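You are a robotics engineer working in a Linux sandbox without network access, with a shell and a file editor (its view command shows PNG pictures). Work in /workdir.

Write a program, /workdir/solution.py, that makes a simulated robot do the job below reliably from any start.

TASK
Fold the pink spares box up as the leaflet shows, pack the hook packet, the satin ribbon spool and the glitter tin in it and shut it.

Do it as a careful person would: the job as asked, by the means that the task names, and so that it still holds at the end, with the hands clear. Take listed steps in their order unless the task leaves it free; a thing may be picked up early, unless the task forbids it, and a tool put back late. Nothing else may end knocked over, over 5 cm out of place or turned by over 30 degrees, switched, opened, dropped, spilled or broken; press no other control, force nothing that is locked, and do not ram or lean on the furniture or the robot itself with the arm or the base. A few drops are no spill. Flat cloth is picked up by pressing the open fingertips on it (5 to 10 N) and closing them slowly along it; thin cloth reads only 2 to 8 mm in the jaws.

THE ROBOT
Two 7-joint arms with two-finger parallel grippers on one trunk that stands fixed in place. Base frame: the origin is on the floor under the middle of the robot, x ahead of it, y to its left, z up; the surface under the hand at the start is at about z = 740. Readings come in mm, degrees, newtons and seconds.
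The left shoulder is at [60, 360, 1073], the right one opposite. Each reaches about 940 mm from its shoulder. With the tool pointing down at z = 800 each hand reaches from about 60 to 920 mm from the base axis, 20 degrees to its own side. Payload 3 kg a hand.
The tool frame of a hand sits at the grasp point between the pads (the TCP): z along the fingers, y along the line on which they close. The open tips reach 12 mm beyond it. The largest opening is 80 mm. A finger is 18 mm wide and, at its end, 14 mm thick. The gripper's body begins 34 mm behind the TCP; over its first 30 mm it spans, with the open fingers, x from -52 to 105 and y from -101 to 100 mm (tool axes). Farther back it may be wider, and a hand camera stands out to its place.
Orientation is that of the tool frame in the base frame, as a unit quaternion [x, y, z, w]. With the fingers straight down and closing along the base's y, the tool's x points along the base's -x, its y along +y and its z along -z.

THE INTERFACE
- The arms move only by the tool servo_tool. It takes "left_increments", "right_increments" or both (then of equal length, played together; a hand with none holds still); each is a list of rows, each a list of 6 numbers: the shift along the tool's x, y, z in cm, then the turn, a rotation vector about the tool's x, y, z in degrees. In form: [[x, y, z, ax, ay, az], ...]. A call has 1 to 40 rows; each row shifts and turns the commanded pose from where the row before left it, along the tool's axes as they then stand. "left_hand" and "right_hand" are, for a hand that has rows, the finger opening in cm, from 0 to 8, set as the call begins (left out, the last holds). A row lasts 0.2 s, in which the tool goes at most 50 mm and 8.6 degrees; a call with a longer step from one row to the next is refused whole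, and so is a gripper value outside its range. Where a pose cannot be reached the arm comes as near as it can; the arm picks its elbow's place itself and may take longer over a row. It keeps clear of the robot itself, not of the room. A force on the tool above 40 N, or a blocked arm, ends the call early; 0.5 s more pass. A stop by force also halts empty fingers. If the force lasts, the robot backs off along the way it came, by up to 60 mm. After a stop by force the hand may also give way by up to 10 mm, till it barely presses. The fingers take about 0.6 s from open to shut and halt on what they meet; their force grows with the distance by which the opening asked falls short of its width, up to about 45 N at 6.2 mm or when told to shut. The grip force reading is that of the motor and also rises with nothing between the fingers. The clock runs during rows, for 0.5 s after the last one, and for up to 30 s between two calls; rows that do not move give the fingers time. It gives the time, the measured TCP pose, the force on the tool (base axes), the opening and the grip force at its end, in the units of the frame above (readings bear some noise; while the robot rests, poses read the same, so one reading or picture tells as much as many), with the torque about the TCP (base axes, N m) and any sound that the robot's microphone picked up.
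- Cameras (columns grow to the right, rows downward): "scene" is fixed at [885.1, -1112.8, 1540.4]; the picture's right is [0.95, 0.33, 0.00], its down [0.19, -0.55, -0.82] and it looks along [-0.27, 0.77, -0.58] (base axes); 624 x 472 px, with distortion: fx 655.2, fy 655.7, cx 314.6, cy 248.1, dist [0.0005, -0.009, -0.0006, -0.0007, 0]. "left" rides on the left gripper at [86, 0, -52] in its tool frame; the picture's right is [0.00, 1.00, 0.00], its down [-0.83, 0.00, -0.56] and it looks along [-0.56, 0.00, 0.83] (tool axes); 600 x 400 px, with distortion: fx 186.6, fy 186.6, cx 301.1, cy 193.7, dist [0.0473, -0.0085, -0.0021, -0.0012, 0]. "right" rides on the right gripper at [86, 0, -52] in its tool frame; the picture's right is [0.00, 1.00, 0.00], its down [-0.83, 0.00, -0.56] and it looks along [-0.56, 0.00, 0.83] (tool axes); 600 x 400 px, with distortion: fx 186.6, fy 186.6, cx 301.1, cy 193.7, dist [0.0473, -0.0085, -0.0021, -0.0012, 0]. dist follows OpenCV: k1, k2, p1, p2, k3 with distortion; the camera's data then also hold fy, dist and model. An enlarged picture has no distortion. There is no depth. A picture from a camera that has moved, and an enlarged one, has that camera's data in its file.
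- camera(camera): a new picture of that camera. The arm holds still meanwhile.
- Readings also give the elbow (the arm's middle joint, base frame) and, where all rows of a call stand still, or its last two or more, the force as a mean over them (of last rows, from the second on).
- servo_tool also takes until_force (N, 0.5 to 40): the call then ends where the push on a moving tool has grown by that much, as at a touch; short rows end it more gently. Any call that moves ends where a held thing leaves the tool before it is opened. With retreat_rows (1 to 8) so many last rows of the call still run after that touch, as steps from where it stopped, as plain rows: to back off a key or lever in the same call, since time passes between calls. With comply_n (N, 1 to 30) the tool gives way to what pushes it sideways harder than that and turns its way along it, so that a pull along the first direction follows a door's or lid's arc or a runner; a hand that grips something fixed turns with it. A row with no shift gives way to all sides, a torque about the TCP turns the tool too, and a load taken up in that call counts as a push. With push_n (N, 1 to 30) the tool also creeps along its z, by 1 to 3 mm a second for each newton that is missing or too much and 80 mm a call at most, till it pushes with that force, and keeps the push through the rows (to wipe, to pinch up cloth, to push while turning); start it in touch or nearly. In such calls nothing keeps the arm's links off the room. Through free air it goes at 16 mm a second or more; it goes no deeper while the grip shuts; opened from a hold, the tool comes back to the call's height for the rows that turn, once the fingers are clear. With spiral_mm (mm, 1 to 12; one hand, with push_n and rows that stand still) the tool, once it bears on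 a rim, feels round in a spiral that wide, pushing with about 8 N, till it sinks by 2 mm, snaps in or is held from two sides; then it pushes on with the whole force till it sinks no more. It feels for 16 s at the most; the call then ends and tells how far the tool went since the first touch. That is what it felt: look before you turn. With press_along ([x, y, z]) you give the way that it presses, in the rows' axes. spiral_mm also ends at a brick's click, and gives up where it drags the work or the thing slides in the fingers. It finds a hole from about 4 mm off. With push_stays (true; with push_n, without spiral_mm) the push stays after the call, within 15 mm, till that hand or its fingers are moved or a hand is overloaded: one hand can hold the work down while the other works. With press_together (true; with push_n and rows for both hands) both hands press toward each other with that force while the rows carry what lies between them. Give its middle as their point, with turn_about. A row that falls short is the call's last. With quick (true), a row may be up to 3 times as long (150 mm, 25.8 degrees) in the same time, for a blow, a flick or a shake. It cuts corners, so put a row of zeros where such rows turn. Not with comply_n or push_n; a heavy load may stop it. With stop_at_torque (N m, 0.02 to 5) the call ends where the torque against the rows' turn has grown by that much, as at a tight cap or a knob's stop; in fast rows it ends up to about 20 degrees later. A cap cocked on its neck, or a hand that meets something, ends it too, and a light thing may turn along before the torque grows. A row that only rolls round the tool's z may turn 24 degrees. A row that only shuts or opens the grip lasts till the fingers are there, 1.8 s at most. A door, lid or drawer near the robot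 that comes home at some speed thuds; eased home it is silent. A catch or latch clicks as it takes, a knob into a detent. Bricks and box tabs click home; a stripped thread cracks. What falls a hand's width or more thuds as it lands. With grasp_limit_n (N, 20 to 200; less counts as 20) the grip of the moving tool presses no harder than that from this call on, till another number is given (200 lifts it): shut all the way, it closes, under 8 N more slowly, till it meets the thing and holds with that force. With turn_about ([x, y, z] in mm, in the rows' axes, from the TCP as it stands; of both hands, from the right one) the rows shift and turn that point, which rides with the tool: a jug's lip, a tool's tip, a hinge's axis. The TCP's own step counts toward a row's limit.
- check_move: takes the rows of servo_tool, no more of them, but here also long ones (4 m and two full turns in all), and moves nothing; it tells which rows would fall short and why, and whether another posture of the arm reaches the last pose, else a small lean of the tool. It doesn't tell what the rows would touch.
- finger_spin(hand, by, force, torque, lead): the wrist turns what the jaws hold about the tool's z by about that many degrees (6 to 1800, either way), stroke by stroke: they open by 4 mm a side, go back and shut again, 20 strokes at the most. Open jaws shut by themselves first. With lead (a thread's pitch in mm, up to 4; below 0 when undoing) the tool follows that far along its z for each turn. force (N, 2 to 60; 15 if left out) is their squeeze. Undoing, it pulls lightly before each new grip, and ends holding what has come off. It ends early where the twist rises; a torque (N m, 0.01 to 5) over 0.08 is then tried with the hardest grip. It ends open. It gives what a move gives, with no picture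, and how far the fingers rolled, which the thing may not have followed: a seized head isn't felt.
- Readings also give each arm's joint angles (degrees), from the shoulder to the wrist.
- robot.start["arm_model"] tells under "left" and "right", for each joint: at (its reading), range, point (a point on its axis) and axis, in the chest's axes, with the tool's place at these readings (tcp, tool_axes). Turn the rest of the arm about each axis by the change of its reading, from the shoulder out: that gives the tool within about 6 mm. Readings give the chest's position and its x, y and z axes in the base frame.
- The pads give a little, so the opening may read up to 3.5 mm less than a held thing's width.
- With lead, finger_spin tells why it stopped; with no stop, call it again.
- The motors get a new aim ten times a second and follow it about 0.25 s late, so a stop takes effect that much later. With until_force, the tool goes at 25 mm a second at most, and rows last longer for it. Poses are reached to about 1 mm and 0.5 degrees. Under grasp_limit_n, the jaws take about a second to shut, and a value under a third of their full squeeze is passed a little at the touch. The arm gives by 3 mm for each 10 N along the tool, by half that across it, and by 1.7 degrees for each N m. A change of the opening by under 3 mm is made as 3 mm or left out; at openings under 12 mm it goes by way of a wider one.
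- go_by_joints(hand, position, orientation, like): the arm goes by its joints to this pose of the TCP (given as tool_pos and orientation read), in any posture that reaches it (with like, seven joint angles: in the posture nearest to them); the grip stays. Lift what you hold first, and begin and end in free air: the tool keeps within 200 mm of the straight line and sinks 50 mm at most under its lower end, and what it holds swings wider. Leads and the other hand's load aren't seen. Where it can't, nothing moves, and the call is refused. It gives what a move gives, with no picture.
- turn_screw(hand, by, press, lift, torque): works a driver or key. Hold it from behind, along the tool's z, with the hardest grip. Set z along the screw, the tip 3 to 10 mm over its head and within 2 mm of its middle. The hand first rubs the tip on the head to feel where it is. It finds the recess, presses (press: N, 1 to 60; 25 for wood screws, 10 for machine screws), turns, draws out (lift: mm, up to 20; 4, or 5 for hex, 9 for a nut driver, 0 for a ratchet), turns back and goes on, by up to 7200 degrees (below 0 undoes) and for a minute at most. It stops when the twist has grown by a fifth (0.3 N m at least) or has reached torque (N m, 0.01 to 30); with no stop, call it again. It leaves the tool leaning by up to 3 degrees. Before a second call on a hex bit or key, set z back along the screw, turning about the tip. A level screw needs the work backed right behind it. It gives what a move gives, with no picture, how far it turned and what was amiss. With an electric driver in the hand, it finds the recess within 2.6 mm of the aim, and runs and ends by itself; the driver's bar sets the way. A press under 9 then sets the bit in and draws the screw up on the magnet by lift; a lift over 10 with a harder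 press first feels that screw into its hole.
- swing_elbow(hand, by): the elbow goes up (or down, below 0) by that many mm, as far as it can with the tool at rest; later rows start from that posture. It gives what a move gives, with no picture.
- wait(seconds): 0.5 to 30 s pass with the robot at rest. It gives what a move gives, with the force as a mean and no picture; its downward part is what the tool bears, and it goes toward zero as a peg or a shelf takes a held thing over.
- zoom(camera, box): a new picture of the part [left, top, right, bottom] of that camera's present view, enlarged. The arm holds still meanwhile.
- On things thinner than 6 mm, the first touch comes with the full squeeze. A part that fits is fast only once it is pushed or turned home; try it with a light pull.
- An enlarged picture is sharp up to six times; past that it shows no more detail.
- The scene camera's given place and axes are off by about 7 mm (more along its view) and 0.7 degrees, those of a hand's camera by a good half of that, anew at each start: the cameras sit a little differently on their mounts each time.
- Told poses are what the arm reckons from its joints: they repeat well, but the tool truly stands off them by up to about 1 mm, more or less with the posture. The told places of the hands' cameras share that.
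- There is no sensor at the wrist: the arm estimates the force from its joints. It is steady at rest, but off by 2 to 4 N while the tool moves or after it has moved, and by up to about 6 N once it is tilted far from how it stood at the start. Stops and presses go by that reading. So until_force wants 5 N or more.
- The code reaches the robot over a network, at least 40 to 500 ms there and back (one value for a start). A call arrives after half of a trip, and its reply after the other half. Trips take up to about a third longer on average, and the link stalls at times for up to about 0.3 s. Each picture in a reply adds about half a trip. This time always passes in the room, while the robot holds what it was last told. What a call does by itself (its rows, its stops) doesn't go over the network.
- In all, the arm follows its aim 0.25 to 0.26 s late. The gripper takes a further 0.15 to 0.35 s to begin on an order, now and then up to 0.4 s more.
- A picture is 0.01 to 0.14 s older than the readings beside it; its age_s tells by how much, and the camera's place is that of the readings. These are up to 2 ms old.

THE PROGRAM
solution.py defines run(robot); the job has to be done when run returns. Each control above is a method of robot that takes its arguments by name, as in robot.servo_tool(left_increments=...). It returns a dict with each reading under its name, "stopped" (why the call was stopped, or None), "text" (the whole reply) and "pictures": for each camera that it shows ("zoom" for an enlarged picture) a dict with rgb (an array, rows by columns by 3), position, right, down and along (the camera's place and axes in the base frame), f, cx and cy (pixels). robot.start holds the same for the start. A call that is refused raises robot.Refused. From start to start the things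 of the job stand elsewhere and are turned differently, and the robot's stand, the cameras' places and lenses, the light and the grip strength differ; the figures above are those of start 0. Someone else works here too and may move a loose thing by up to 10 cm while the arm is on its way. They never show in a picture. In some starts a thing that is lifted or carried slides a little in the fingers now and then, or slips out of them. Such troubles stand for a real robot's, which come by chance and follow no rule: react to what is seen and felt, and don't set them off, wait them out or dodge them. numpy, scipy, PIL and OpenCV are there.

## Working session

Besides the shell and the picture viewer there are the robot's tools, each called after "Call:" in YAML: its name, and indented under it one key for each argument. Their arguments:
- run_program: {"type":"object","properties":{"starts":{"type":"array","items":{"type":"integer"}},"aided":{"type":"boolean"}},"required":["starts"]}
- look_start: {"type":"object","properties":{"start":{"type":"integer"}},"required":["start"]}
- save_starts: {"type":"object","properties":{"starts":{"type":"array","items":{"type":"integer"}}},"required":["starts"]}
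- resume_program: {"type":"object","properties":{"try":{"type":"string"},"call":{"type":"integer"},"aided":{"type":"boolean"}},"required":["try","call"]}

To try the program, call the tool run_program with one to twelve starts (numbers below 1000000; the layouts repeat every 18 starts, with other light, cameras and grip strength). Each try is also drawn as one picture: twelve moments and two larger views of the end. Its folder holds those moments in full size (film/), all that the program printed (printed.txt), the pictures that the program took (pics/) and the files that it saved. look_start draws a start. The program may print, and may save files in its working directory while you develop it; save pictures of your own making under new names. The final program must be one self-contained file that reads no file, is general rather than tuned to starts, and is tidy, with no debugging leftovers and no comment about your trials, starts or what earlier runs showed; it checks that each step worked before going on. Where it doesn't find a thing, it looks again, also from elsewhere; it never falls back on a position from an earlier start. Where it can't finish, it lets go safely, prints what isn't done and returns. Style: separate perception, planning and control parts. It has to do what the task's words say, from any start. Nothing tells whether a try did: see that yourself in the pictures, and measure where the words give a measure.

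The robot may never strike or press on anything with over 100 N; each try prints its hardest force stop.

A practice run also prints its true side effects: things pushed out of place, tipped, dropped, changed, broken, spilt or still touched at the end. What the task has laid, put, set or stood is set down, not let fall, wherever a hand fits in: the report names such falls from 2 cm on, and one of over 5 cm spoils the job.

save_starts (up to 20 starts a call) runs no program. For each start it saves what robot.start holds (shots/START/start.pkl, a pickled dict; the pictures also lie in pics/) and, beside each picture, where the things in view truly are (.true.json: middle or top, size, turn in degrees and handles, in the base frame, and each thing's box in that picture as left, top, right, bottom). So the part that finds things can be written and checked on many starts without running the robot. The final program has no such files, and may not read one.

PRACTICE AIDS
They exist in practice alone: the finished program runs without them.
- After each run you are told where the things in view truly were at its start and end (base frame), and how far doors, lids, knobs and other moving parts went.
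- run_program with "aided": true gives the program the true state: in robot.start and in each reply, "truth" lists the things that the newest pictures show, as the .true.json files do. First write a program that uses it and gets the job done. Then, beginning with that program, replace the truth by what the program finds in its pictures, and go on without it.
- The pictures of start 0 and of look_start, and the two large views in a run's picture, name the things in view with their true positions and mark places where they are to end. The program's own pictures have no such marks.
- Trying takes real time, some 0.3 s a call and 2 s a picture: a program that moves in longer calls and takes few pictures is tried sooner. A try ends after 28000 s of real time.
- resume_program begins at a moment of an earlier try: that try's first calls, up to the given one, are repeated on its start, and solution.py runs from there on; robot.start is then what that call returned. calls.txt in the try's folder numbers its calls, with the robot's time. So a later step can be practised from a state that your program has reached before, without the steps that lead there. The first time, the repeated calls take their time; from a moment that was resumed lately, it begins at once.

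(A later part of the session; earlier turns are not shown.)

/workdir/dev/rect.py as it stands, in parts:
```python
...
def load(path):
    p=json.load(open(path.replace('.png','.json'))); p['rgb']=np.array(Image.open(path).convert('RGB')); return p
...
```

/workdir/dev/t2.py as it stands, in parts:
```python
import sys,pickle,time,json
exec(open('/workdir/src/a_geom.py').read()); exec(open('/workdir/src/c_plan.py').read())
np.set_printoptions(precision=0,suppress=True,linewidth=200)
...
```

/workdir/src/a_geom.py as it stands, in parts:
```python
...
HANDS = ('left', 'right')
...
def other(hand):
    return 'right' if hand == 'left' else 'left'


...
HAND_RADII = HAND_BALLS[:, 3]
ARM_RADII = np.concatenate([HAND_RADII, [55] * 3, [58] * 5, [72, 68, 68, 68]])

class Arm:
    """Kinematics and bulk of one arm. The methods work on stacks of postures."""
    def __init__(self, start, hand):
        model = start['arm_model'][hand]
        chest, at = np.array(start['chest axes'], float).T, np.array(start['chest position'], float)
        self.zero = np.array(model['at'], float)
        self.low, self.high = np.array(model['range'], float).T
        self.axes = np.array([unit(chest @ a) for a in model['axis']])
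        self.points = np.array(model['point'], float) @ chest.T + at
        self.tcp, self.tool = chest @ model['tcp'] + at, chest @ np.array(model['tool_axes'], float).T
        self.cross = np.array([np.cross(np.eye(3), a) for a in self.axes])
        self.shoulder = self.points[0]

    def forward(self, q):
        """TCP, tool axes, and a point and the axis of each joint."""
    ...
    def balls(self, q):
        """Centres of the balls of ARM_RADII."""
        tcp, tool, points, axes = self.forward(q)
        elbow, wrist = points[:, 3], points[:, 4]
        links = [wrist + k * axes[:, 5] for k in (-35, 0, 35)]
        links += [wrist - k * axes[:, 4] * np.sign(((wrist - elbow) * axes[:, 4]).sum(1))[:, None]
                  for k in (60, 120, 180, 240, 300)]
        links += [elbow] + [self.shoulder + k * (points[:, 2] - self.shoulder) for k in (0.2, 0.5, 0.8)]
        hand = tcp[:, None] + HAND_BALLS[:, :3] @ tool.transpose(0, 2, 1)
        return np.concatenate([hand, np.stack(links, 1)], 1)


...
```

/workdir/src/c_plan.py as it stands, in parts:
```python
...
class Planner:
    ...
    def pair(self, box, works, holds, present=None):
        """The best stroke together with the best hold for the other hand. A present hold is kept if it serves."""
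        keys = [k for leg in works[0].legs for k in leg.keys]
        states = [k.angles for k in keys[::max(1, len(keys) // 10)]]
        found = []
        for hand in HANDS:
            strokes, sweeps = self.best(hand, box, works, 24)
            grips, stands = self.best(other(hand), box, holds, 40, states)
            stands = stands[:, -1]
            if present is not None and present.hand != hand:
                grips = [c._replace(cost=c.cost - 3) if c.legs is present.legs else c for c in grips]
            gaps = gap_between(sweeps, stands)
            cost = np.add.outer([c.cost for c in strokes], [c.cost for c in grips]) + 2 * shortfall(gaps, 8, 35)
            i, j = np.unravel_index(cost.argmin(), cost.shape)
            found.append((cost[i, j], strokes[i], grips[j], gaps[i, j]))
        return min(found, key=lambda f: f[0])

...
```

Call:
run_program:
  starts: [1]

```text
start 1: the program ran to its end; ended at 180 s after 341 calls; force stops 0; side effects: none; picture: runs/024_start1/film.png
truly, at the start (base frame, mm): pink spares box middle [542.0, 85.0, 741.0], turned 68.0 degrees; hook packet middle [822.0, 257.0, 749.0], turned 169.0 degrees; pink spares box inside top [540.0, 85.0, 743.0], turned 68.0 degrees; satin ribbon spool middle [524.0, 282.0, 749.0], turned 26.0 degrees; glitter tin middle [732.0, 210.0, 749.0], turned 6.0 degrees; box leaflet middle [590.0, 434.0, 873.0], turned 0.0 degrees; pink spares box left side middle [500.0, -20.0, 741.0], turned to -0.0 degrees (shut 90.0, open 0.0); pink spares box left front ear middle [586.0, -54.0, 741.0], turned to -0.0 degrees (shut 90.0, open 0.0); pink spares box left back ear middle [415.0, 15.0, 741.0], turned to 0.0 degrees (shut 90.0, open 0.0); pink spares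 box front wall middle [627.0, 50.0, 741.0], turned to -0.0 degrees (shut 90.0, open 0.0); pink spares box wall top middle [654.0, 39.0, 741.0], turned to -0.0 degrees (shut 90.0, open 0.0); pink spares box inner wall middle [680.0, 29.0, 741.0], turned to -0.0 degrees (shut 90.0, open 0.0); pink spares box back wall middle [456.0, 119.0, 741.0], turned to -0.0 degrees (shut 90.0, open 0.0); pink spares box left lid wing middle [335.0, 59.0, 741.0], turned to 0.0 degrees (shut 90.0, open 0.0); pink spares box lid middle [375.0, 151.0, 741.0], turned to -0.0 degrees (shut 90.0, open 0.0); pink spares box right side middle [583.0, 189.0, 741.0], turned to -0.0 degrees (shut 90.0, open 0.0)
truly, at the end (base frame, mm): pink spares box middle [542.0, 85.0, 741.0], turned 68.0 degrees; hook packet middle [822.0, 257.0, 749.0], turned 169.0 degrees; pink spares box inside top [540.0, 85.0, 743.0], turned 68.0 degrees; satin ribbon spool middle [524.0, 282.0, 749.0], turned 26.0 degrees; glitter tin middle [732.0, 210.0, 749.0], turned 6.0 degrees; pink spares box left side middle [500.0, -20.0, 741.0], turned to -0.0 degrees (shut 90.0, open 0.0); pink spares box left front ear middle [586.0, -54.0, 741.0], turned to -0.0 degrees (shut 90.0, open 0.0); pink spares box front wall middle [627.0, 50.0, 741.0], turned to -0.0 degrees (shut 90.0, open 0.0); pink spares box left back ear middle [415.0, 15.0, 741.0], turned to 0.0 degrees (shut 90.0, open 0.0); pink spares box wall top middle [654.0, 39.0, 741.0], turned to -0.0 degrees (shut 90.0, open 0.0); pink spares box inner wall middle [680.0, 29.0, 741.0], turned to -0.0 degrees (shut 90.0, open 0.0); box leaflet middle [590.0, 434.0, 873.0], turned 0.0 degrees; pink spares box back wall middle [456.0, 119.0, 741.0], turned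 to -0.0 degrees (shut 90.0, open 0.0); pink spares box left lid wing middle [335.0, 59.0, 741.0], turned to 0.0 degrees (shut 90.0, open 0.0); pink spares box right side middle [583.0, 189.0, 741.0], turned to -0.0 degrees (shut 90.0, open 0.0); pink spares box right front ear middle [669.0, 154.0, 741.0], turned to -0.0 degrees (shut 90.0, open 0.0)
truly, parts that move: pink spares box left side turns from 90 (shut) to 0 (open) degrees: -0 at the start, -0 to -0 on the way, -0 at the end; pink spares box left front ear turns from 90 (shut) to 0 (open) degrees: -0 at the start, -0 to -0 on the way, -0 at the end; pink spares box left back ear turns from 90 (shut) to 0 (open) degrees: 0 at the start, 0 to 0 on the way, 0 at the end; pink spares box front wall turns from 90 (shut) to 0 (open) degrees: -0 at the start, -0 to -0 on the way, -0 at the end; pink spares box wall top turns from 90 (shut) to 0 (open) degrees: -0 at the start, -0 to -0 on the way, -0 at the end; pink spares box inner wall turns from 90 (shut) to 0 (open) degrees: -0 at the start, -0 to -0 on the way, -0 at the end; pink spares box back wall turns from 90 (shut) to 0 (open) degrees: -0 at the start, -0 to -0 on the way, -0 at the end; pink spares box left lid wing turns from 90 (shut) to 0 (open) degrees: 0 at the start, 0 to 0 on the way, 0 at the end
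```

```bash
cd /workdir && cat > dev/t3.py <<'EOF'
import pickle,re,numpy as np,collections
exec(open('src/a_geom.py').read())
np.set_printoptions(precision=0,suppress=True,linewidth=200)
D=pickle.load(open('runs/024_start1/coll.pkl','rb')); st=pickle.load(open('shots/1/start.pkl','rb'))
A={h:Arm(st,h) for h in HANDS}
print(len(D)); print(collections.Counter(re.sub(r'[\d.]+','N',d['text'])[:150] for d in D).most_common(6))
for d in D[:3]: print(d['text'])
out=[]
for d in D:
    m=re.search(r'row (\d+): the arm would meet',d['text'])
    if not m: continue
    i=int(m.group(1))-2
    if i<1: continue
    a=A[other(d['hs'])].balls(d['Q'][i][None])[0]; b=A[d['hs']].balls(d['qs'][None])[0]
    G=np.linalg.norm(a[:,None]-b,axis=-1)-ARM_RADII[:,None]-ARM_RADII
    k=np.unravel_index(G.argmin(),G.shape); out.append((G.min(),*sorted(k)))
out=np.array(out); print(len(out),np.percentile(out[:,0],[0,5,25,50,75,95,100]))
def grp(k): return 'body' if k<17 else 'block' if k<23 else 'cam' if k<26 else 'side' if k<28 else 'flange' if k<32 else 'wrist' if k<35 else 'fore' if k<40 else 'upper'
G=collections.defaultdict(list)
for g,i,j in out: G[grp(i),grp(j)].append(g)
for k,v in sorted(G.items()): print(k,len(v),np.percentile(v,[0,25,50,75,100]))
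EOF
python3 dev/t3.py
```

```text
308
[('every row is in reach', 161), ('right hand would fall short: row N, N (row N: the arm would meet the other arm; short by N mm and N degrees; no clear posture reaches the last pose fr', 8), ('right hand would fall short: row N, N, N, N, N, N, N, N, N, N, N, N, N, N, N, N, N, N, N, N, N, N, N, N, N, N, N, N, N, N, N, N, N, N, N, N, N (row N:', 8), ('right hand would fall short: row N, N, N, N, N, N, N, N, N, N, N, N, N, N, N, N, N, N, N, N, N, N, N (row N: the arm would meet the other arm; short b', 7), ('left hand would fall short: row N, N, N, N, N, N, N, N, N, N, N, N, N, N, N, N, N, N, N, N, N, N (row N: the arm would meet the other arm; short by N ', 7), ('right hand would fall short: row N, N, N, N, N, N, N (row N: the arm would meet the other arm; short by N mm and N degrees; no clear posture reaches t', 7)]
every row is in reach
every row is in reach
right hand would fall short: row 13, 14, 15, 16, 17, 18, 19, 20, 21, 22, 23, 24, 25, 26, 27, 28, 29, 30, 31, 32, 33, 34, 35, 36, 37 (row 13: the arm would meet the other arm; short by 3.0 mm and 0.0 degrees; no clear posture reaches the last pose from here; it does with the tool turned by [23.0, -19.0, 2.0] degrees about the base axes)
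139 [-41. -38. -22.  -9.  22.  38.  43.]
('block', 'block') 7 [-26. -22. -22. -17.  23.]
('block', 'cam') 3 [-21. -19. -17.  -1.  16.]
('block', 'flange') 5 [-21. -13.  -8.  -1.   0.]
('block', 'side') 1 [-38. -38. -38. -38. -38.]
('block', 'wrist') 2 [35. 35. 36. 36. 36.]
('body', 'block') 25 [-38. -28. -23. -17.   5.]
('body', 'body') 16 [-41. -38. -29.   3.  35.]
('body', 'cam') 4 [-28. -18.  -1.  13.  17.]
('body', 'flange') 6 [-11.  -4.  -3.  -2.   0.]
('body', 'side') 11 [-39. -27. -23. -21.  15.]
('body', 'wrist') 3 [27. 31. 34. 34. 35.]
('cam', 'cam') 1 [1. 1. 1. 1. 1.]
('cam', 'wrist') 2 [-2.  6. 15. 24. 33.]
('flange', 'flange') 10 [-15. -12. -10.  -9.  15.]
('flange', 'fore') 6 [33. 34. 36. 39. 43.]
('flange', 'wrist') 21 [-29.  24.  32.  36.  41.]
('side', 'flange') 7 [-22. -17.  -7.  -2.   8.]
('side', 'side') 1 [-23. -23. -23. -23. -23.]
('side', 'wrist') 8 [-10.  17.  22.  35.  42.]
```

```bash
cd /workdir && cat > dev/t3.py <<'EOF'
import pickle,re,numpy as np,collections
exec(open('src/a_geom.py').read())
np.set_printoptions(precision=0,suppress=True,linewidth=200)
D=pickle.load(open('runs/024_start1/coll.pkl','rb')); st=pickle.load(open('shots/1/start.pkl','rb'))
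A={h:Arm(st,h) for h in HANDS}
hit=[];free=[]
for d in D:
    m=re.search(r'row (\d+): the arm would meet',d['text']); hm=other(d['hs'])
    b=A[d['hs']].balls(d['qs'][None])[0]
    if m:
        i=int(m.group(1))-2
        if i<1: continue
        a=A[hm].balls(d['Q'][[i,i-1]]); hit.append(np.linalg.norm(a[0][:,None]-b,axis=-1)); free.append(np.linalg.norm(a[1][:,None]-b,axis=-1))
    elif d['text'].startswith('every'):
        a=A[hm].balls(d['Q'][[-1]]); free.append(np.linalg.norm(a[0][:,None]-b,axis=-1))
hit=np.array(hit);free=np.array(free)
# least extra margin per group that explains every refusal
groups={'hand':range(0,28),'f160':[28],'f195':[29],'f230':[30],'f265':[31],'wrist':range(32,35),'fore':range(35,40),'upper':range(40,44)}
from scipy.optimize import differential_evolution
names=list(groups)
def radii(x):
    r=ARM_RADII.copy()
    for n,v in zip(names,x): r[list(groups[n])]+=v
    return r
def cost(x):
    r=radii(x); gh=(hit-r[:,None]-r).min((1,2)); gf=(free-r[:,None]-r).min((1,2))
    return (np.maximum(gh,0)**2).mean()*8+(np.maximum(-gf,0)**2).mean()
res=differential_evolution(cost,[(-60,45)]*len(names),seed=1,maxiter=40,popsize=10); print(dict(zip(names,res.x.round())),res.fun)
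r=radii(res.x); gh=(hit-r[:,None]-r).min((1,2)); gf=(free-r[:,None]-r).min((1,2)); print(np.percentile(gh,[0,5,25,50,75,95,100]),np.percentile(gf,[0,5,25,50]))
EOF
time python3 dev/t3.py
```

```text
{'hand': np.float64(-9.0), 'f160': np.float64(7.0), 'f195': np.float64(4.0), 'f230': np.float64(7.0), 'f265': np.float64(-23.0), 'wrist': np.float64(25.0), 'fore': np.float64(45.0), 'upper': np.float64(-18.0)} 578.3823193711874
[-48. -36. -22.  -9.   1.  11.  26.] [-62. -40. -21. -11.]
real	0m12.324s
user	0m7.598s
sys	0m5.666s
```

```bash
cd /workdir && cat >> dev/t3.py <<'EOF'
EOF
python3 - <<'EOF'
src=open('/workdir/dev/t3.py').read().split('# least extra')[0]
import os; os.chdir('/workdir'); exec(src)
groups={'body':range(0,17),'blk':range(17,23),'cam':range(23,26),'side':range(26,28),'f160':[28],'f195':[29],'f230':[30],'f265':[31],'wrist':range(32,35),'fore':range(35,40)}
R=ARM_RADII[:,None]+ARM_RADII
def pg(M): return np.array([[ (M-R)[:,list(a)][:,:,list(b)].min((1,2)) for b in groups.values()] for a in groups.values()])
F=pg(free);Hh=pg(hit)
print(list(groups)); thr=F.min(2); print(thr)
print(np.percentile(F,3,axis=2))
ex=(Hh<thr[:,:,None]+4); print('explained',ex.any((0,1)).mean()); print(ex.sum(2))
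EOF
```

```text
['body', 'blk', 'cam', 'side', 'f160', 'f195', 'f230', 'f265', 'wrist', 'fore']
[[-46. -39. -34. -46. -17.  -7.   0.   9.  15.  45.]
 [-38. -25. -25. -26. -17.  -6.   9.  32.  32.  84.]
 [-30. -22. -11. -19.   8.  19.  35.  60.   1.  26.]
 [-39. -37. -15. -33. -41. -24.  -5.  -4.  -7.  37.]
 [-22.   6.  -9. -40.  -5.   1.  -1.   5.  31.  63.]
 [  7.  14.  14. -22.   1.  -2.  -2.   1.  20.  46.]
 [ 21.  36.  41.   3.   1.  -3.  -5.  -8.  14.  35.]
 [ 44.  64.  72.  12.   5.  -4.  -7. -12.  16.  25.]
 [ -0.  49.  29. -27.  -7. -19. -30. -37.   3.  63.]
 [ 60.  99.  91.  25.  46.  32.  21.  14.  53. 104.]]
[[-37. -26. -25. -24.  -5.   8.  14.  31.  38.  88.]
 [-27. -17.  -9.  -7.   6.  20.  40.  65.  62. 119.]
 [ -2.  20.  27.  35.  38.  61.  87. 110.  73. 123.]
 [-23.  12.  22. -16. -19.  -8.   7.  16.  23.  72.]
 [ -8.  26.  15. -18.  -0.   4.  16.  26.  39.  79.]
 [ 13.  55.  41.  -1.   6.  -0.   4.  12.  30.  69.]
 [ 37.  80.  72.  16.  20.   5.  -1.   3.  27.  58.]
 [ 65. 106. 105.  35.  38.  13.  -2.  -5.  26.  48.]
 [ 22.  73.  58. -10.  11.  -4. -10. -15.  18.  74.]
 [ 72. 123. 101.  42.  64.  45.  35.  30.  67. 118.]]
explained 0.5827338129496403
[[ 0  1  0  0  1  1  7  4  3  1]
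 [ 1  4  0  0  3  2  4  3  3  2]
 [ 0  1  1  0  0  0  0  0  1  1]
 [ 0  1  0  0  1  0  4  6  2  2]
 [ 0  2  0  0 17 21  3  5  9  3]
 [ 5  1  0  0 15 19 14  7  5  1]
 [ 1  1  0  1  2  7 20  6  3  1]
 [ 1  1  0  1  1  3 14 12  9  1]
 [ 0  2  0  0  0  0  0  0  1  1]
 [ 1  0  0  0  0  0  0  0  0  1]]
```

```bash
cd /workdir && python3 - <<'EOF'
import pickle,re,numpy as np
exec(open('src/a_geom.py').read())
np.set_printoptions(precision=0,suppress=True,linewidth=200)
D=pickle.load(open('runs/024_start1/coll.pkl','rb')); st=pickle.load(open('shots/1/start.pkl','rb'))
A={h:Arm(st,h) for h in HANDS}
rows=[]
for d in D:
    m=re.search(r'row (\d+): the arm would meet',d['text']); hm=other(d['hs'])
    if not m or int(m.group(1))<3: continue
    i=int(m.group(1))-2; q={hm:d['Q'][i],d['hs']:d['qs']}
    B={h:A[h].balls(q[h][None])[0] for h in HANDS}
    G=np.linalg.norm(B['left'][:,None]-B['right'],axis=-1)-ARM_RADII[:,None]-ARM_RADII
    if G[28:32,28:32].min()<6: continue
    best=None
    for h,g in(('left',G),('right',G.T)):
        k=np.unravel_index(g[32:40].argmin(),g[32:40].shape); v=g[32:40].min()
        if best is None or v<best[0]: best=v,h,k[1]
    v,h,k=best; _,_,pt,ax=A[h].forward(q[h][None]); w=pt[0,4]; f=ax[0,4]*np.sign((w-pt[0,3])@ax[0,4]); s=ax[0,5]
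    e=B[other(h)][k]-w; rows.append((h[0],h==hm,round(v),k,round(G.min()),np.array([e@f,e@s,e@np.cross(f,s)])))
for r in sorted(rows,key=lambda r:(r[0],r[5][1])): print(*r)
EOF
```

```text
l True 41 34 -28 [  43. -180.   -2.]
l False 55 34 -21 [  76. -174.   44.]
l False 39 29 35 [   5. -174.   21.]
l False 36 30 36 [  18. -169.   24.]
l True 71 31 -31 [ 108. -167.  -22.]
l False 36 28 36 [   7. -166.   38.]
l False 54 34 3 [  72. -162.   75.]
l False 34 34 -31 [  45. -159.   57.]
l False 30 31 30 [ -42. -158.  -15.]
l False 41 30 41 [ -61. -158.  -35.]
l False 39 30 39 [ -59. -157.  -35.]
l False 41 30 41 [ -71. -151.  -42.]
l True 40 31 -39 [  39. -150.  -71.]
l True 16 30 16 [ -29. -146.  -23.]
l False 34 10 34 [  47. -140.   -7.]
l False 39 31 39 [-114. -139.  -34.]
l False 35 22 35 [  16. -138.   -5.]
l False 36 22 36 [  28. -135.  -14.]
l False 43 31 43 [ -97. -133.  -59.]
l False 23 31 23 [  52. -133.   57.]
l False 35 31 35 [-127. -131.  -47.]
l True 65 31 0 [ 110. -129.  -81.]
l False 33 23 33 [ -22. -126.  -53.]
l False 35 9 35 [  62. -125.    9.]
l False 35 9 -13 [  64. -123.   16.]
l False 74 31 -2 [ 101. -122.  114.]
l False 52 28 -41 [ 100. -121.   78.]
l False 34 26 34 [   3. -120.  -80.]
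l False 24 30 24 [  59. -120.   71.]
l False 20 31 20 [  53. -118.   71.]
l False 19 31 -18 [  66. -114.   61.]
l False 41 30 -17 [  96. -113.   69.]
l False 18 31 18 [  59. -112.   69.]
l False 27 30 -38 [  68. -112.   77.]
l False 16 31 -26 [  56. -111.   69.]
l False 24 30 15 [  69. -109.   73.]
l False 19 30 -22 [  56. -108.   77.]
l False 54 29 -7 [  74. -107.  116.]
l False 15 31 -25 [  67. -106.   63.]
l False 16 30 -25 [  63. -105.   70.]
l True 4 27 2 [  1. -97. -49.]
l False 22 26 22 [ -2. -94. -87.]
l True 30 26 -32 [100. -81.  28.]
l True 52 26 -21 [125. -71.  37.]
l True 12 27 -11 [ 79. -71.  -4.]
l True 43 16 -26 [105. -70.  58.]
l False 23 27 -37 [ 93. -67.   7.]
l False 45 26 -15 [112. -62.  56.]
l True 57 27 -23 [118. -57.  57.]
l False 47 0 -4 [109. -55.  51.]
l False -2 23 -2 [ -9. -54. -68.]
l False 50 10 -4 [106. -53.  76.]
l True 49 10 -28 [126. -53.  29.]
r False 17 27 17 [ 26.  48. -88.]
r False -10 27 -10 [ 25.  50. -59.]
r True 66 16 -26 [ 99.  54. 108.]
r False 38 27 -28 [88. 58. 67.]
r False 21 27 -8 [ 81.  60. -45.]
r True 16 27 4 [ 15.  69. -83.]
r False 19 27 1 [ 54.  73. -66.]
r False 70 22 0 [109.  80.  75.]
r False 22 27 22 [ 60.  83. -59.]
r False -11 26 -17 [54. 84.  3.]
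r True 49 31 -8 [134.  95.  31.]
r True -29 31 -29 [24. 95. 33.]
r False 22 31 5 [-105.  104.  -70.]
r False 27 16 27 [-45. 104. -72.]
r False 21 26 16 [ 33. 114. -60.]
r True 21 31 -7 [ 89. 116.  21.]
r False 23 27 15 [ 52. 116.  20.]
r True 13 31 -3 [ 51. 116. -62.]
r False 25 30 23 [ 74. 119.  58.]
r False 28 30 11 [-48. 121. -84.]
r False 33 31 33 [-135.  122.  -59.]
r False 17 26 17 [-25. 125. -37.]
r False 37 31 37 [-83. 128. -59.]
r False 24 31 0 [ 36. 130.  72.]
r False 34 31 34 [-164.  133.  -36.]
r False 36 31 36 [-152.  136.  -22.]
r False 25 31 -10 [ 55. 137.  50.]
r False 27 30 27 [-36. 137. -69.]
r True 23 30 8 [ 40. 143.  45.]
r False 39 27 39 [ 15. 144. -30.]
r False 31 29 19 [-13. 144. -72.]
r False 36 31 36 [-68. 147. -42.]
r False 42 27 42 [ -8. 150. -18.]
r False 35 28 19 [  9. 154. -65.]
r False 32 31 32 [  6. 159.  49.]
r False 33 30 17 [ 41. 161.  16.]
r False 31 31 -39 [ 36. 162.   9.]
r False 32 30 32 [-19. 163. -30.]
r False 33 30 33 [-21. 164. -30.]
r False 34 28 34 [ -6. 164. -37.]
r False 32 31 32 [-22. 166. -13.]
r False 38 31 38 [ 31. 170.  10.]
```

```bash
cd /workdir && python3 - <<'EOF'
s=open('src/a_geom.py').read()
s=s.replace("""ARM_RADII = np.concatenate([HAND_RADII, [55] * 3, [58] * 5, [72, 68, 68, 68]])""",
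"""FOREARM_BALLS = np.array([(0, -25, 52), (0, 20, 55), (0, 72, 53), (-55, 62, 52), (-115, 48, 54), (-175, 32, 58),
                          (-60, 0, 50), (-240, 5, 60), (-300, 0, 58)], float)     # along it, inward, radius
ARM_RADII = np.concatenate([HAND_RADII, FOREARM_BALLS[:, 2], [72, 68, 68, 68]])""")
s=s.replace("""        links = [wrist + k * axes[:, 5] for k in (-35, 0, 35)]
        links += [wrist - k * axes[:, 4] * np.sign(((wrist - elbow) * axes[:, 4]).sum(1))[:, None]
                  for k in (60, 120, 180, 240, 300)]
""","""        along = axes[:, 4] * np.sign(((wrist - elbow) * axes[:, 4]).sum(1))[:, None]
        links = [wrist + a * along + self.inward * b * axes[:, 5] for a, b, _ in FOREARM_BALLS]
""")
s=s.replace("""        self.shoulder = self.points[0]
""","""        self.shoulder = self.points[0]
        self.inward = -np.sign(self.shoulder[1])
""")
open('src/a_geom.py','w').write(s)
EOF
python3 - <<'EOF'
src=open('/workdir/dev/t3.py').read().split('# least extra')[0]
import os; os.chdir('/workdir'); exec(src)
R=ARM_RADII[:,None]+ARM_RADII
print('hit all',np.percentile((hit-R).min((1,2)),[0,25,50,75,90,95,100]))
M=np.zeros(R.shape); M[:28,:28]=1e3; M[26:28,28:32]=1e3; M[28:32,26:28]=1e3
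print('hit no hands',np.percentile((hit-R+M).min((1,2)),[0,25,50,75,90,95,100]))
print('free no hands',np.percentile((free-R+M).min((1,2)),[0,5,10,25,50]))
g=(hit-R).reshape(len(hit),-1)
for i in np.argsort(-g.min(1))[:10]: print(g[i].min().round(),np.unravel_index(g[i].argmin(),R.shape))
EOF
```

```text
hit all [-52. -28. -11.  -2.   2.   4.   9.]
hit no hands [-52. -17.  -4.   0.   3.   5.   9.]
free no hands [-60. -41. -36. -22.  -5.]
9.0 (np.int64(9), np.int64(34))
8.0 (np.int64(27), np.int64(34))
6.0 (np.int64(27), np.int64(34))
6.0 (np.int64(23), np.int64(34))
5.0 (np.int64(30), np.int64(34))
5.0 (np.int64(29), np.int64(34))
5.0 (np.int64(31), np.int64(34))
4.0 (np.int64(29), np.int64(34))
3.0 (np.int64(31), np.int64(35))
3.0 (np.int64(31), np.int64(37))
```

```bash
cd /workdir
sed -i 's/2 \* shortfall(gaps, 8, 35)/2 * shortfall(gaps, 11, 30)/' src/c_plan.py; cat dev/t2.py; time python3 dev/t2.py 0 1 2 3 5 7 8 14
```

```text
import sys,pickle,time,json
exec(open('/workdir/src/a_geom.py').read()); exec(open('/workdir/src/c_plan.py').read())
np.set_printoptions(precision=0,suppress=True,linewidth=200)
def desc(c):
    ks=[k for l in c.legs for k in l.keys]; k=ks[-3]
    return f"{c.hand[0]} c{c.cost:.1f} p{ks[1].p[:2]} x{np.degrees(np.arctan2(ks[1].R[1,0],ks[1].R[0,0])):.0f}/{np.degrees(np.arctan2(k.R[1,0],k.R[0,0])):.0f} ln{(-ks[1].R[:2,2]*57)}"
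def jobs():
    a={}
    for s,t in((1,'+'),(-1,'-')):
        yield 'side'+t,fold_over_ways('side'+t,a,(0,25,-25),133,10),hold_ways([(-s*58,y) for y in(-20,0,20)],(90,270),(0,10,-10,20,-20)); a={**a,'side'+t:78}
    back=hold_ways([(x,y) for x in(-30,30) for y in(95,150,200)],range(0,360,90),(0,20,-20))
    for t in '-+':
        yield 'front ear'+t,ear_ways('front ear'+t,a),back; a={**a,'front ear'+t:72}
    yield 'front',front_wall_ways(a),hold_ways([(x,y) for x in(-56,56,0) for y in(92,)],(90,270),(0,10,-10))
    a={**a,'front':90,'top':90,'inner':90,'side+':90,'side-':90,'front ear+':90,'front ear-':90}
    for t in '-+':
        yield 'back ear'+t,ear_ways('back ear'+t,a),hold_ways([(x,-63) for x in(-25,0,25)],(0,180),(0,20,-20,35,-35),height=54.5)+hold_ways([(x,200) for x in(-25,0,25)],(0,180),(0,20,-20,35,-35)); a={**a,'back ear'+t:72}
    for s,t in((1,'+'),(-1,'-')):
        yield 'wing'+t,fold_over_ways('wing'+t,a,(0,),172,10),hold_ways([(-s*55,y) for y in(180,)],(90,270),(0,10,-10,20,-20)); a={**a,'wing'+t:90}
    yield 'flap',fold_over_ways('flap',a,(0,30,-30),172,10),hold_ways([(x,135) for x in(-20,0,20)],(0,180),(0,10,-10,20,-20))
if __name__=='__main__':
  J=list(jobs())
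  for n in map(int,sys.argv[1:]):
    s=pickle.load(open(f'shots/{n}/start.pkl','rb')); T=[t for t in json.load(open(f'shots/{n}/pics/000_scene.true.json'))['things'] if t['name']=='pink spares box'][0]
    box=Box(*T['centre'][:2],T['yaw']); P=Planner(s); print('start',n)
    for name,w,h in J:
        t=time.time(); c,a,b,g=P.pair(box,w,h); print(f' {name:10s} {time.time()-t:.1f}s {c:5.1f} gap {g:.0f} |',desc(a),'|',desc(b))
start 0
 side+      0.8s   3.1 gap 33 | r c1.5 p[121.   6.] x-91/0 ln[  4. -15.] | l c1.6 p[-54.  -0.] x180/180 ln[-19.   0.]
 side-      0.8s 105.8 gap 20 | r c101.3 p[-121.  -25.] x90/180 ln[-4. -0.] | l c2.4 p[58. 20.] x-0/-0 ln[-0. -0.]
 front ear- 0.6s   0.0 gap 71 | r c0.0 p[-136. -101.] x90/90 ln[-0. -0.] | l c0.0 p[-30. 200.] x90/90 ln[-0. -0.]
 front ear+ 0.7s   0.0 gap 55 | r c0.0 p[ 136. -101.] x90/90 ln[-0. -0.] | l c0.0 p[-30. 200.] x90/90 ln[-0. -0.]
 front      0.8s   1.6 gap 40 | r c0.9 p[   0. -156.] x180/180 ln[-0. -4.] | l c0.7 p[56. 92.] x-0/-0 ln[-0. -0.]
 back ear-  0.6s   2.3 gap 33 | r c0.0 p[-126.  101.] x-90/-90 ln[-0. -0.] | l c2.3 p[ 25. 196.] x90/90 ln[-0. 19.]
 back ear+  0.6s   2.2 gap 36 | l c1.5 p[126. 105.] x90/90 ln[ 0. 18.] | r c0.7 p[-25. -63.] x-90/-90 ln[-0. -0.]
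 wing+      0.4s 105.3 gap 18 | l c0.0 p[108. 195.] x90/0 ln[ 4. -0.] | r c102.2 p[-51. 180.] x180/180 ln[-19.   0.]
 wing-      0.4s 258.9 gap -17 | l c1.5 p[-109.  189.] x-91/0 ln[-4. 15.] | r c1.8 p[ 51. 180.] x180/180 ln[19. -0.]
 flap       0.8s 212.8 gap 8 | l c2.6 p[ 24. 267.] x179/90 ln[15.  4.] | r c3.4 p[-20. 139.] x-90/-90 ln[ -0. -19.]
start 1
 side+      0.8s   1.6 gap 33 | l c0.0 p[121.   0.] x90/0 ln[ 4. -0.] | r c1.6 p[-54.  20.] x180/180 ln[-19.   0.]
 side-      0.8s   1.8 gap 24 | r c0.6 p[-121.  -25.] x90/180 ln[-4. -0.] | l c0.5 p[51. 20.] x-0/-0 ln[10. -0.]
 front ear- 0.7s   0.0 gap 53 | r c0.0 p[-136. -101.] x90/90 ln[-0. -0.] | l c0.0 p[ 30. 150.] x90/90 ln[-0. -0.]
 front ear+ 0.7s   0.0 gap 35 | l c0.0 p[ 136. -101.] x90/90 ln[-0. -0.] | r c0.0 p[-30. 200.] x90/90 ln[-0. -0.]
 front      0.8s   0.9 gap 37 | r c0.9 p[   0. -156.] x180/180 ln[-0. -4.] | l c0.0 p[56. 92.] x180/180 ln[-0. -0.]
 back ear-  0.6s   5.9 gap 18 | r c1.5 p[-126.  105.] x-90/-90 ln[ 0. 18.] | l c1.0 p[ 25. -59.] x-90/-90 ln[ -0. -19.]
 back ear+  0.6s   3.7 gap 19 | l c0.5 p[126. 101.] x45/45 ln[-0. -0.] | r c0.7 p[-25. -63.] x-90/-90 ln[-0. -0.]
 wing+      0.4s   6.3 gap 18 | l c1.5 p[109. 201.] x89/0 ln[  4. -15.] | r c1.6 p[-51. 180.] x180/180 ln[-19.   0.]
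 wing-      0.4s 221.5 gap 1 | r c0.8 p[-108.  195.] x-90/180 ln[-4. -0.] | l c0.6 p[ 55. 180.] x-0/-0 ln[-0. -0.]
 flap       0.7s 281.8 gap -28 | r c0.8 p[-30. 267.] x180/90 ln[-0.  4.] | l c2.7 p[  0. 139.] x-90/-90 ln[ -0. -19.]
start 2
 side+      0.7s 103.6 gap 24 | r c101.5 p[121.  25.] x90/180 ln[ 4. -0.] | l c1.2 p[-51. -20.] x180/180 ln[-10.   0.]
 side-      0.7s   1.9 gap 33 | l c0.0 p[-121.    0.] x-90/180 ln[-4. -0.] | r c1.9 p[54.  0.] x-0/-0 ln[19. -0.]
 front ear- 0.6s   0.0 gap 34 | l c0.0 p[-124. -101.] x180/180 ln[-0. -0.] | r c0.0 p[-30. 150.] x90/90 ln[-0. -0.]
 front ear+ 0.6s   0.0 gap 51 | l c0.0 p[ 136. -101.] x-90/-90 ln[-0. -0.] | r c0.0 p[-30. 200.] x90/90 ln[-0. -0.]
 front      0.7s   0.9 gap 32 | l c0.9 p[   0. -156.] x180/180 ln[-0. -4.] | r c0.0 p[56. 92.] x-0/-0 ln[-0. -0.]
 back ear-  0.6s   1.7 gap 30 | r c0.7 p[-126.  101.] x90/90 ln[-0. -0.] | l c1.0 p[-25. -59.] x-90/-90 ln[ -0. -19.]
 back ear+  0.6s   1.7 gap 35 | r c0.0 p[126. 101.] x90/90 ln[-0. -0.] | l c1.7 p[-25. -59.] x-90/-90 ln[ -0. -19.]
 wing+      0.4s 232.2 gap 31 | r c2.2 p[109. 189.] x-89/0 ln[ 4. 15.] | l c230.0 p[-51. 180.] x180/180 ln[-19.   0.]
 wing-      0.4s 233.7 gap 20 | l c229.0 p[-108.  195.] x-90/180 ln[-4. -0.] | r c2.4 p[ 51. 180.] x-0/-0 ln[19. -0.]
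 flap       0.7s 212.8 gap 7 | r c2.6 p[ 24. 267.] x-1/90 ln[15.  4.] | l c2.7 p[-20. 139.] x-90/-90 ln[ -0. -19.]
start 3
 side+      0.7s   2.9 gap 23 | l c1.3 p[121.  25.] x90/0 ln[ 4. -0.] | r c0.5 p[-51. -20.] x180/180 ln[-10.   0.]
 side-      0.7s   2.3 gap 31 | r c0.0 p[-121.    0.] x90/0 ln[-4. -0.] | l c2.3 p[54.  0.] x-0/-0 ln[19. -0.]
 front ear- 0.6s   0.0 gap 43 | r c0.0 p[-136. -101.] x90/90 ln[-0. -0.] | l c0.0 p[-30. 200.] x90/90 ln[-0. -0.]
 front ear+ 0.6s   0.0 gap 39 | r c0.0 p[ 136. -101.] x90/90 ln[-0. -0.] | l c0.0 p[-30. 200.] x90/90 ln[-0. -0.]
 front      0.6s   1.4 gap 29 | r c0.9 p[   0. -156.] x180/180 ln[-0. -4.] | l c0.5 p[49. 92.] x-0/-0 ln[10. -0.]
 back ear-  0.6s   2.5 gap 56 | l c1.5 p[-126.  105.] x90/90 ln[ 0. 18.] | r c1.0 p[ 25. -59.] x-90/-90 ln[ -0. -19.]
 back ear+  0.6s   2.2 gap 36 | l c1.5 p[126. 105.] x90/90 ln[ 0. 18.] | r c0.7 p[-25. -63.] x-90/-90 ln[-0. -0.]
 wing+      0.4s 204.0 gap 72 | l c0.0 p[108. 195.] x90/0 ln[ 4. -0.] | r c204.0 p[-51. 180.] x-0/-0 ln[-19.   0.]
 wing-      0.4s 208.0 gap 19 | r c203.0 p[-108.  195.] x90/180 ln[-4. -0.] | l c2.4 p[ 51. 180.] x-0/-0 ln[19. -0.]
 flap       0.7s 259.9 gap -16 | l c2.2 p[ 36. 267.] x1/90 ln[-15.   4.] | r c3.4 p[-20. 139.] x-90/-90 ln[ -0. -19.]
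start 5
 side+      0.7s   1.6 gap 32 | l c0.0 p[121.   0.] x90/0 ln[ 4. -0.] | r c1.6 p[-54.  20.] x180/180 ln[-19.   0.]
 side-      0.7s   2.3 gap 31 | r c0.0 p[-121.    0.] x-90/180 ln[-4. -0.] | l c2.3 p[54. 20.] x-0/-0 ln[19. -0.]
 front ear- 0.6s   0.0 gap 38 | l c0.0 p[-136. -101.] x90/90 ln[-0. -0.] | r c0.0 p[-30. 200.] x90/90 ln[-0. -0.]
 front ear+ 0.6s   0.0 gap 43 | l c0.0 p[ 136. -101.] x90/90 ln[-0. -0.] | r c0.0 p[-30. 200.] x90/90 ln[-0. -0.]
 front      0.8s   4.4 gap 23 | l c3.0 p[   7. -156.] x-0/0 ln[-7. -4.] | r c0.5 p[-49.  92.] x180/180 ln[-10.   0.]
 back ear-  0.6s   2.8 gap 39 | r c1.8 p[-126.  105.] x90/90 ln[ 0. 18.] | l c1.0 p[ 25. -59.] x-90/-90 ln[ -0. -19.]
 back ear+  0.5s   3.7 gap 19 | l c0.5 p[126. 101.] x45/45 ln[-0. -0.] | r c0.7 p[-25. -63.] x-90/-90 ln[-0. -0.]
 wing+      0.4s   8.6 gap 17 | l c3.3 p[109. 201.] x89/0 ln[  4. -15.] | r c1.6 p[-51. 180.] x180/180 ln[-19.   0.]
 wing-      0.4s 321.3 gap 3 | r c1.5 p[-109.  189.] x-91/180 ln[-4. 15.] | l c104.4 p[ 51. 180.] x-0/-0 ln[19. -0.]
 flap       0.7s 205.3 gap 62 | l c204.5 p[ -6. 267.] x179/90 ln[15.  4.] | r c0.8 p[ 20. 135.] x90/90 ln[-0. -0.]
start 7
 side+      0.7s   1.8 gap 24 | l c0.6 p[121. -25.] x90/0 ln[ 4. -0.] | r c0.5 p[-51.  20.] x180/180 ln[-10.   0.]
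 side-      0.7s   1.6 gap 31 | r c0.0 p[-121.    0.] x90/180 ln[-4. -0.] | l c1.6 p[ 54. -20.] x-0/-0 ln[19. -0.]
 front ear- 0.6s   0.0 gap 31 | r c0.0 p[-136. -101.] x90/90 ln[-0. -0.] | l c0.0 p[-30. 200.] x90/90 ln[-0. -0.]
 front ear+ 0.6s   3.2 gap 40 | l c2.2 p[136. -97.] x-90/-90 ln[ 0. 18.] | r c1.0 p[-30. 196.] x-90/-90 ln[ 0. 19.]
 front      0.6s 333.0 gap 31 | r c332.5 p[  -7. -156.] x-180/180 ln[ 7. -4.] | l c0.5 p[49. 92.] x-0/-0 ln[10. -0.]
 back ear-  0.5s   2.1 gap 25 | r c0.0 p[-126.  101.] x-90/-90 ln[-0. -0.] | l c1.6 p[ 25. 196.] x90/90 ln[-0. 19.]
 back ear+  0.6s   2.4 gap 27 | l c1.5 p[126. 105.] x90/90 ln[ 0. 18.] | r c0.7 p[-25. -63.] x-90/-90 ln[-0. -0.]
 wing+      0.4s   5.0 gap 19 | l c0.7 p[108. 195.] x90/0 ln[ 4. -0.] | r c1.6 p[-51. 180.] x180/180 ln[-19.   0.]
 wing-      0.4s   5.1 gap 19 | r c0.0 p[-108.  195.] x90/180 ln[-4. -0.] | l c2.4 p[ 51. 180.] x-0/-0 ln[19. -0.]
 flap       0.7s 232.7 gap -3 | l c3.4 p[ 24. 267.] x179/90 ln[15.  4.] | r c1.7 p[-20. 142.] x-90/-90 ln[ -0. -10.]
start 8
 side+      0.7s   2.9 gap 35 | l c0.6 p[121.  25.] x-90/0 ln[ 4. -0.] | r c2.3 p[-54. -20.] x180/180 ln[-19.   0.]
 side-      0.7s   1.6 gap 32 | r c0.0 p[-121.    0.] x-90/180 ln[-4. -0.] | l c1.6 p[54. 20.] x-0/-0 ln[19. -0.]
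 front ear- 0.6s   0.0 gap 53 | r c0.0 p[-136. -101.] x90/90 ln[-0. -0.] | l c0.0 p[ 30. 200.] x90/90 ln[-0. -0.]
 front ear+ 0.6s   0.0 gap 29 | r c0.0 p[ 136. -101.] x90/90 ln[-0. -0.] | l c0.0 p[-30. 200.] x90/90 ln[-0. -0.]
 front      0.6s   1.6 gap 31 | r c1.6 p[   0. -156.] x180/180 ln[-0. -4.] | l c0.0 p[56. 92.] x-0/-0 ln[-0. -0.]
 back ear-  0.6s   2.3 gap 31 | r c0.5 p[-126.  101.] x-135/-135 ln[-0. -0.] | l c1.8 p[ 25. 200.] x-90/-90 ln[ 0. 33.]
 back ear+  0.6s   2.5 gap 46 | l c1.5 p[126. 105.] x90/90 ln[ 0. 18.] | r c1.0 p[ 25. -59.] x-90/-90 ln[ -0. -19.]
 wing+      0.4s 222.5 gap -0 | l c0.0 p[108. 195.] x90/0 ln[ 4. -0.] | r c0.1 p[-55. 180.] x180/180 ln[-0. -0.]
 wing-      0.4s 109.3 gap 17 | r c103.3 p[-109.  201.] x91/180 ln[ -4. -15.] | l c2.4 p[ 51. 180.] x-0/-0 ln[19. -0.]
 flap       0.7s 223.2 gap 2 | l c2.6 p[ 24. 267.] x-1/90 ln[15.  4.] | r c1.7 p[-20. 142.] x-90/-90 ln[ -0. -10.]
start 14
 side+      0.7s 107.6 gap 23 | r c105.7 p[121.  19.] x-89/0 ln[ 4. 15.] | l c0.7 p[-58. -20.] x180/180 ln[-0. -0.]
 side-      0.7s   3.3 gap 19 | l c0.6 p[-121.  -25.] x-90/180 ln[-4. -0.] | r c0.1 p[58. 20.] x-0/-0 ln[-0. -0.]
 front ear- 0.6s   0.0 gap 30 | l c0.0 p[-124. -101.] x180/180 ln[-0. -0.] | r c0.0 p[-30. 200.] x90/90 ln[-0. -0.]
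 front ear+ 0.6s   0.0 gap 44 | l c0.0 p[ 136. -101.] x90/90 ln[-0. -0.] | r c0.0 p[-30. 200.] x90/90 ln[-0. -0.]
 front      0.6s   0.9 gap 40 | l c0.9 p[   0. -156.] x180/180 ln[-0. -4.] | r c0.0 p[56. 92.] x-0/-0 ln[-0. -0.]
 back ear-  0.5s   1.7 gap 30 | r c0.7 p[-126.  101.] x90/90 ln[-0. -0.] | l c1.0 p[-25. -59.] x-90/-90 ln[ -0. -19.]
 back ear+  0.5s   2.5 gap 32 | r c1.5 p[126. 105.] x90/90 ln[ 0. 18.] | l c1.0 p[ 25. -59.] x-90/-90 ln[ -0. -19.]
 wing+      0.3s 234.2 gap 19 | r c1.5 p[109. 189.] x-89/0 ln[ 4. 15.] | l c230.0 p[-51. 180.] x180/180 ln[-19.   0.]
 wing-      0.3s 230.3 gap 28 | r c0.1 p[-108.  195.] x90/180 ln[-4. -0.] | l c230.2 p[ 51. 180.] x-0/-0 ln[19. -0.]
 flap       0.6s 214.8 gap 7 | r c4.4 p[ 24. 267.] x-1/90 ln[15.  4.] | l c2.7 p[-20. 139.] x-90/-90 ln[ -0. -19.]
real	0m48.379s
user	0m47.806s
sys	0m0.679s
```

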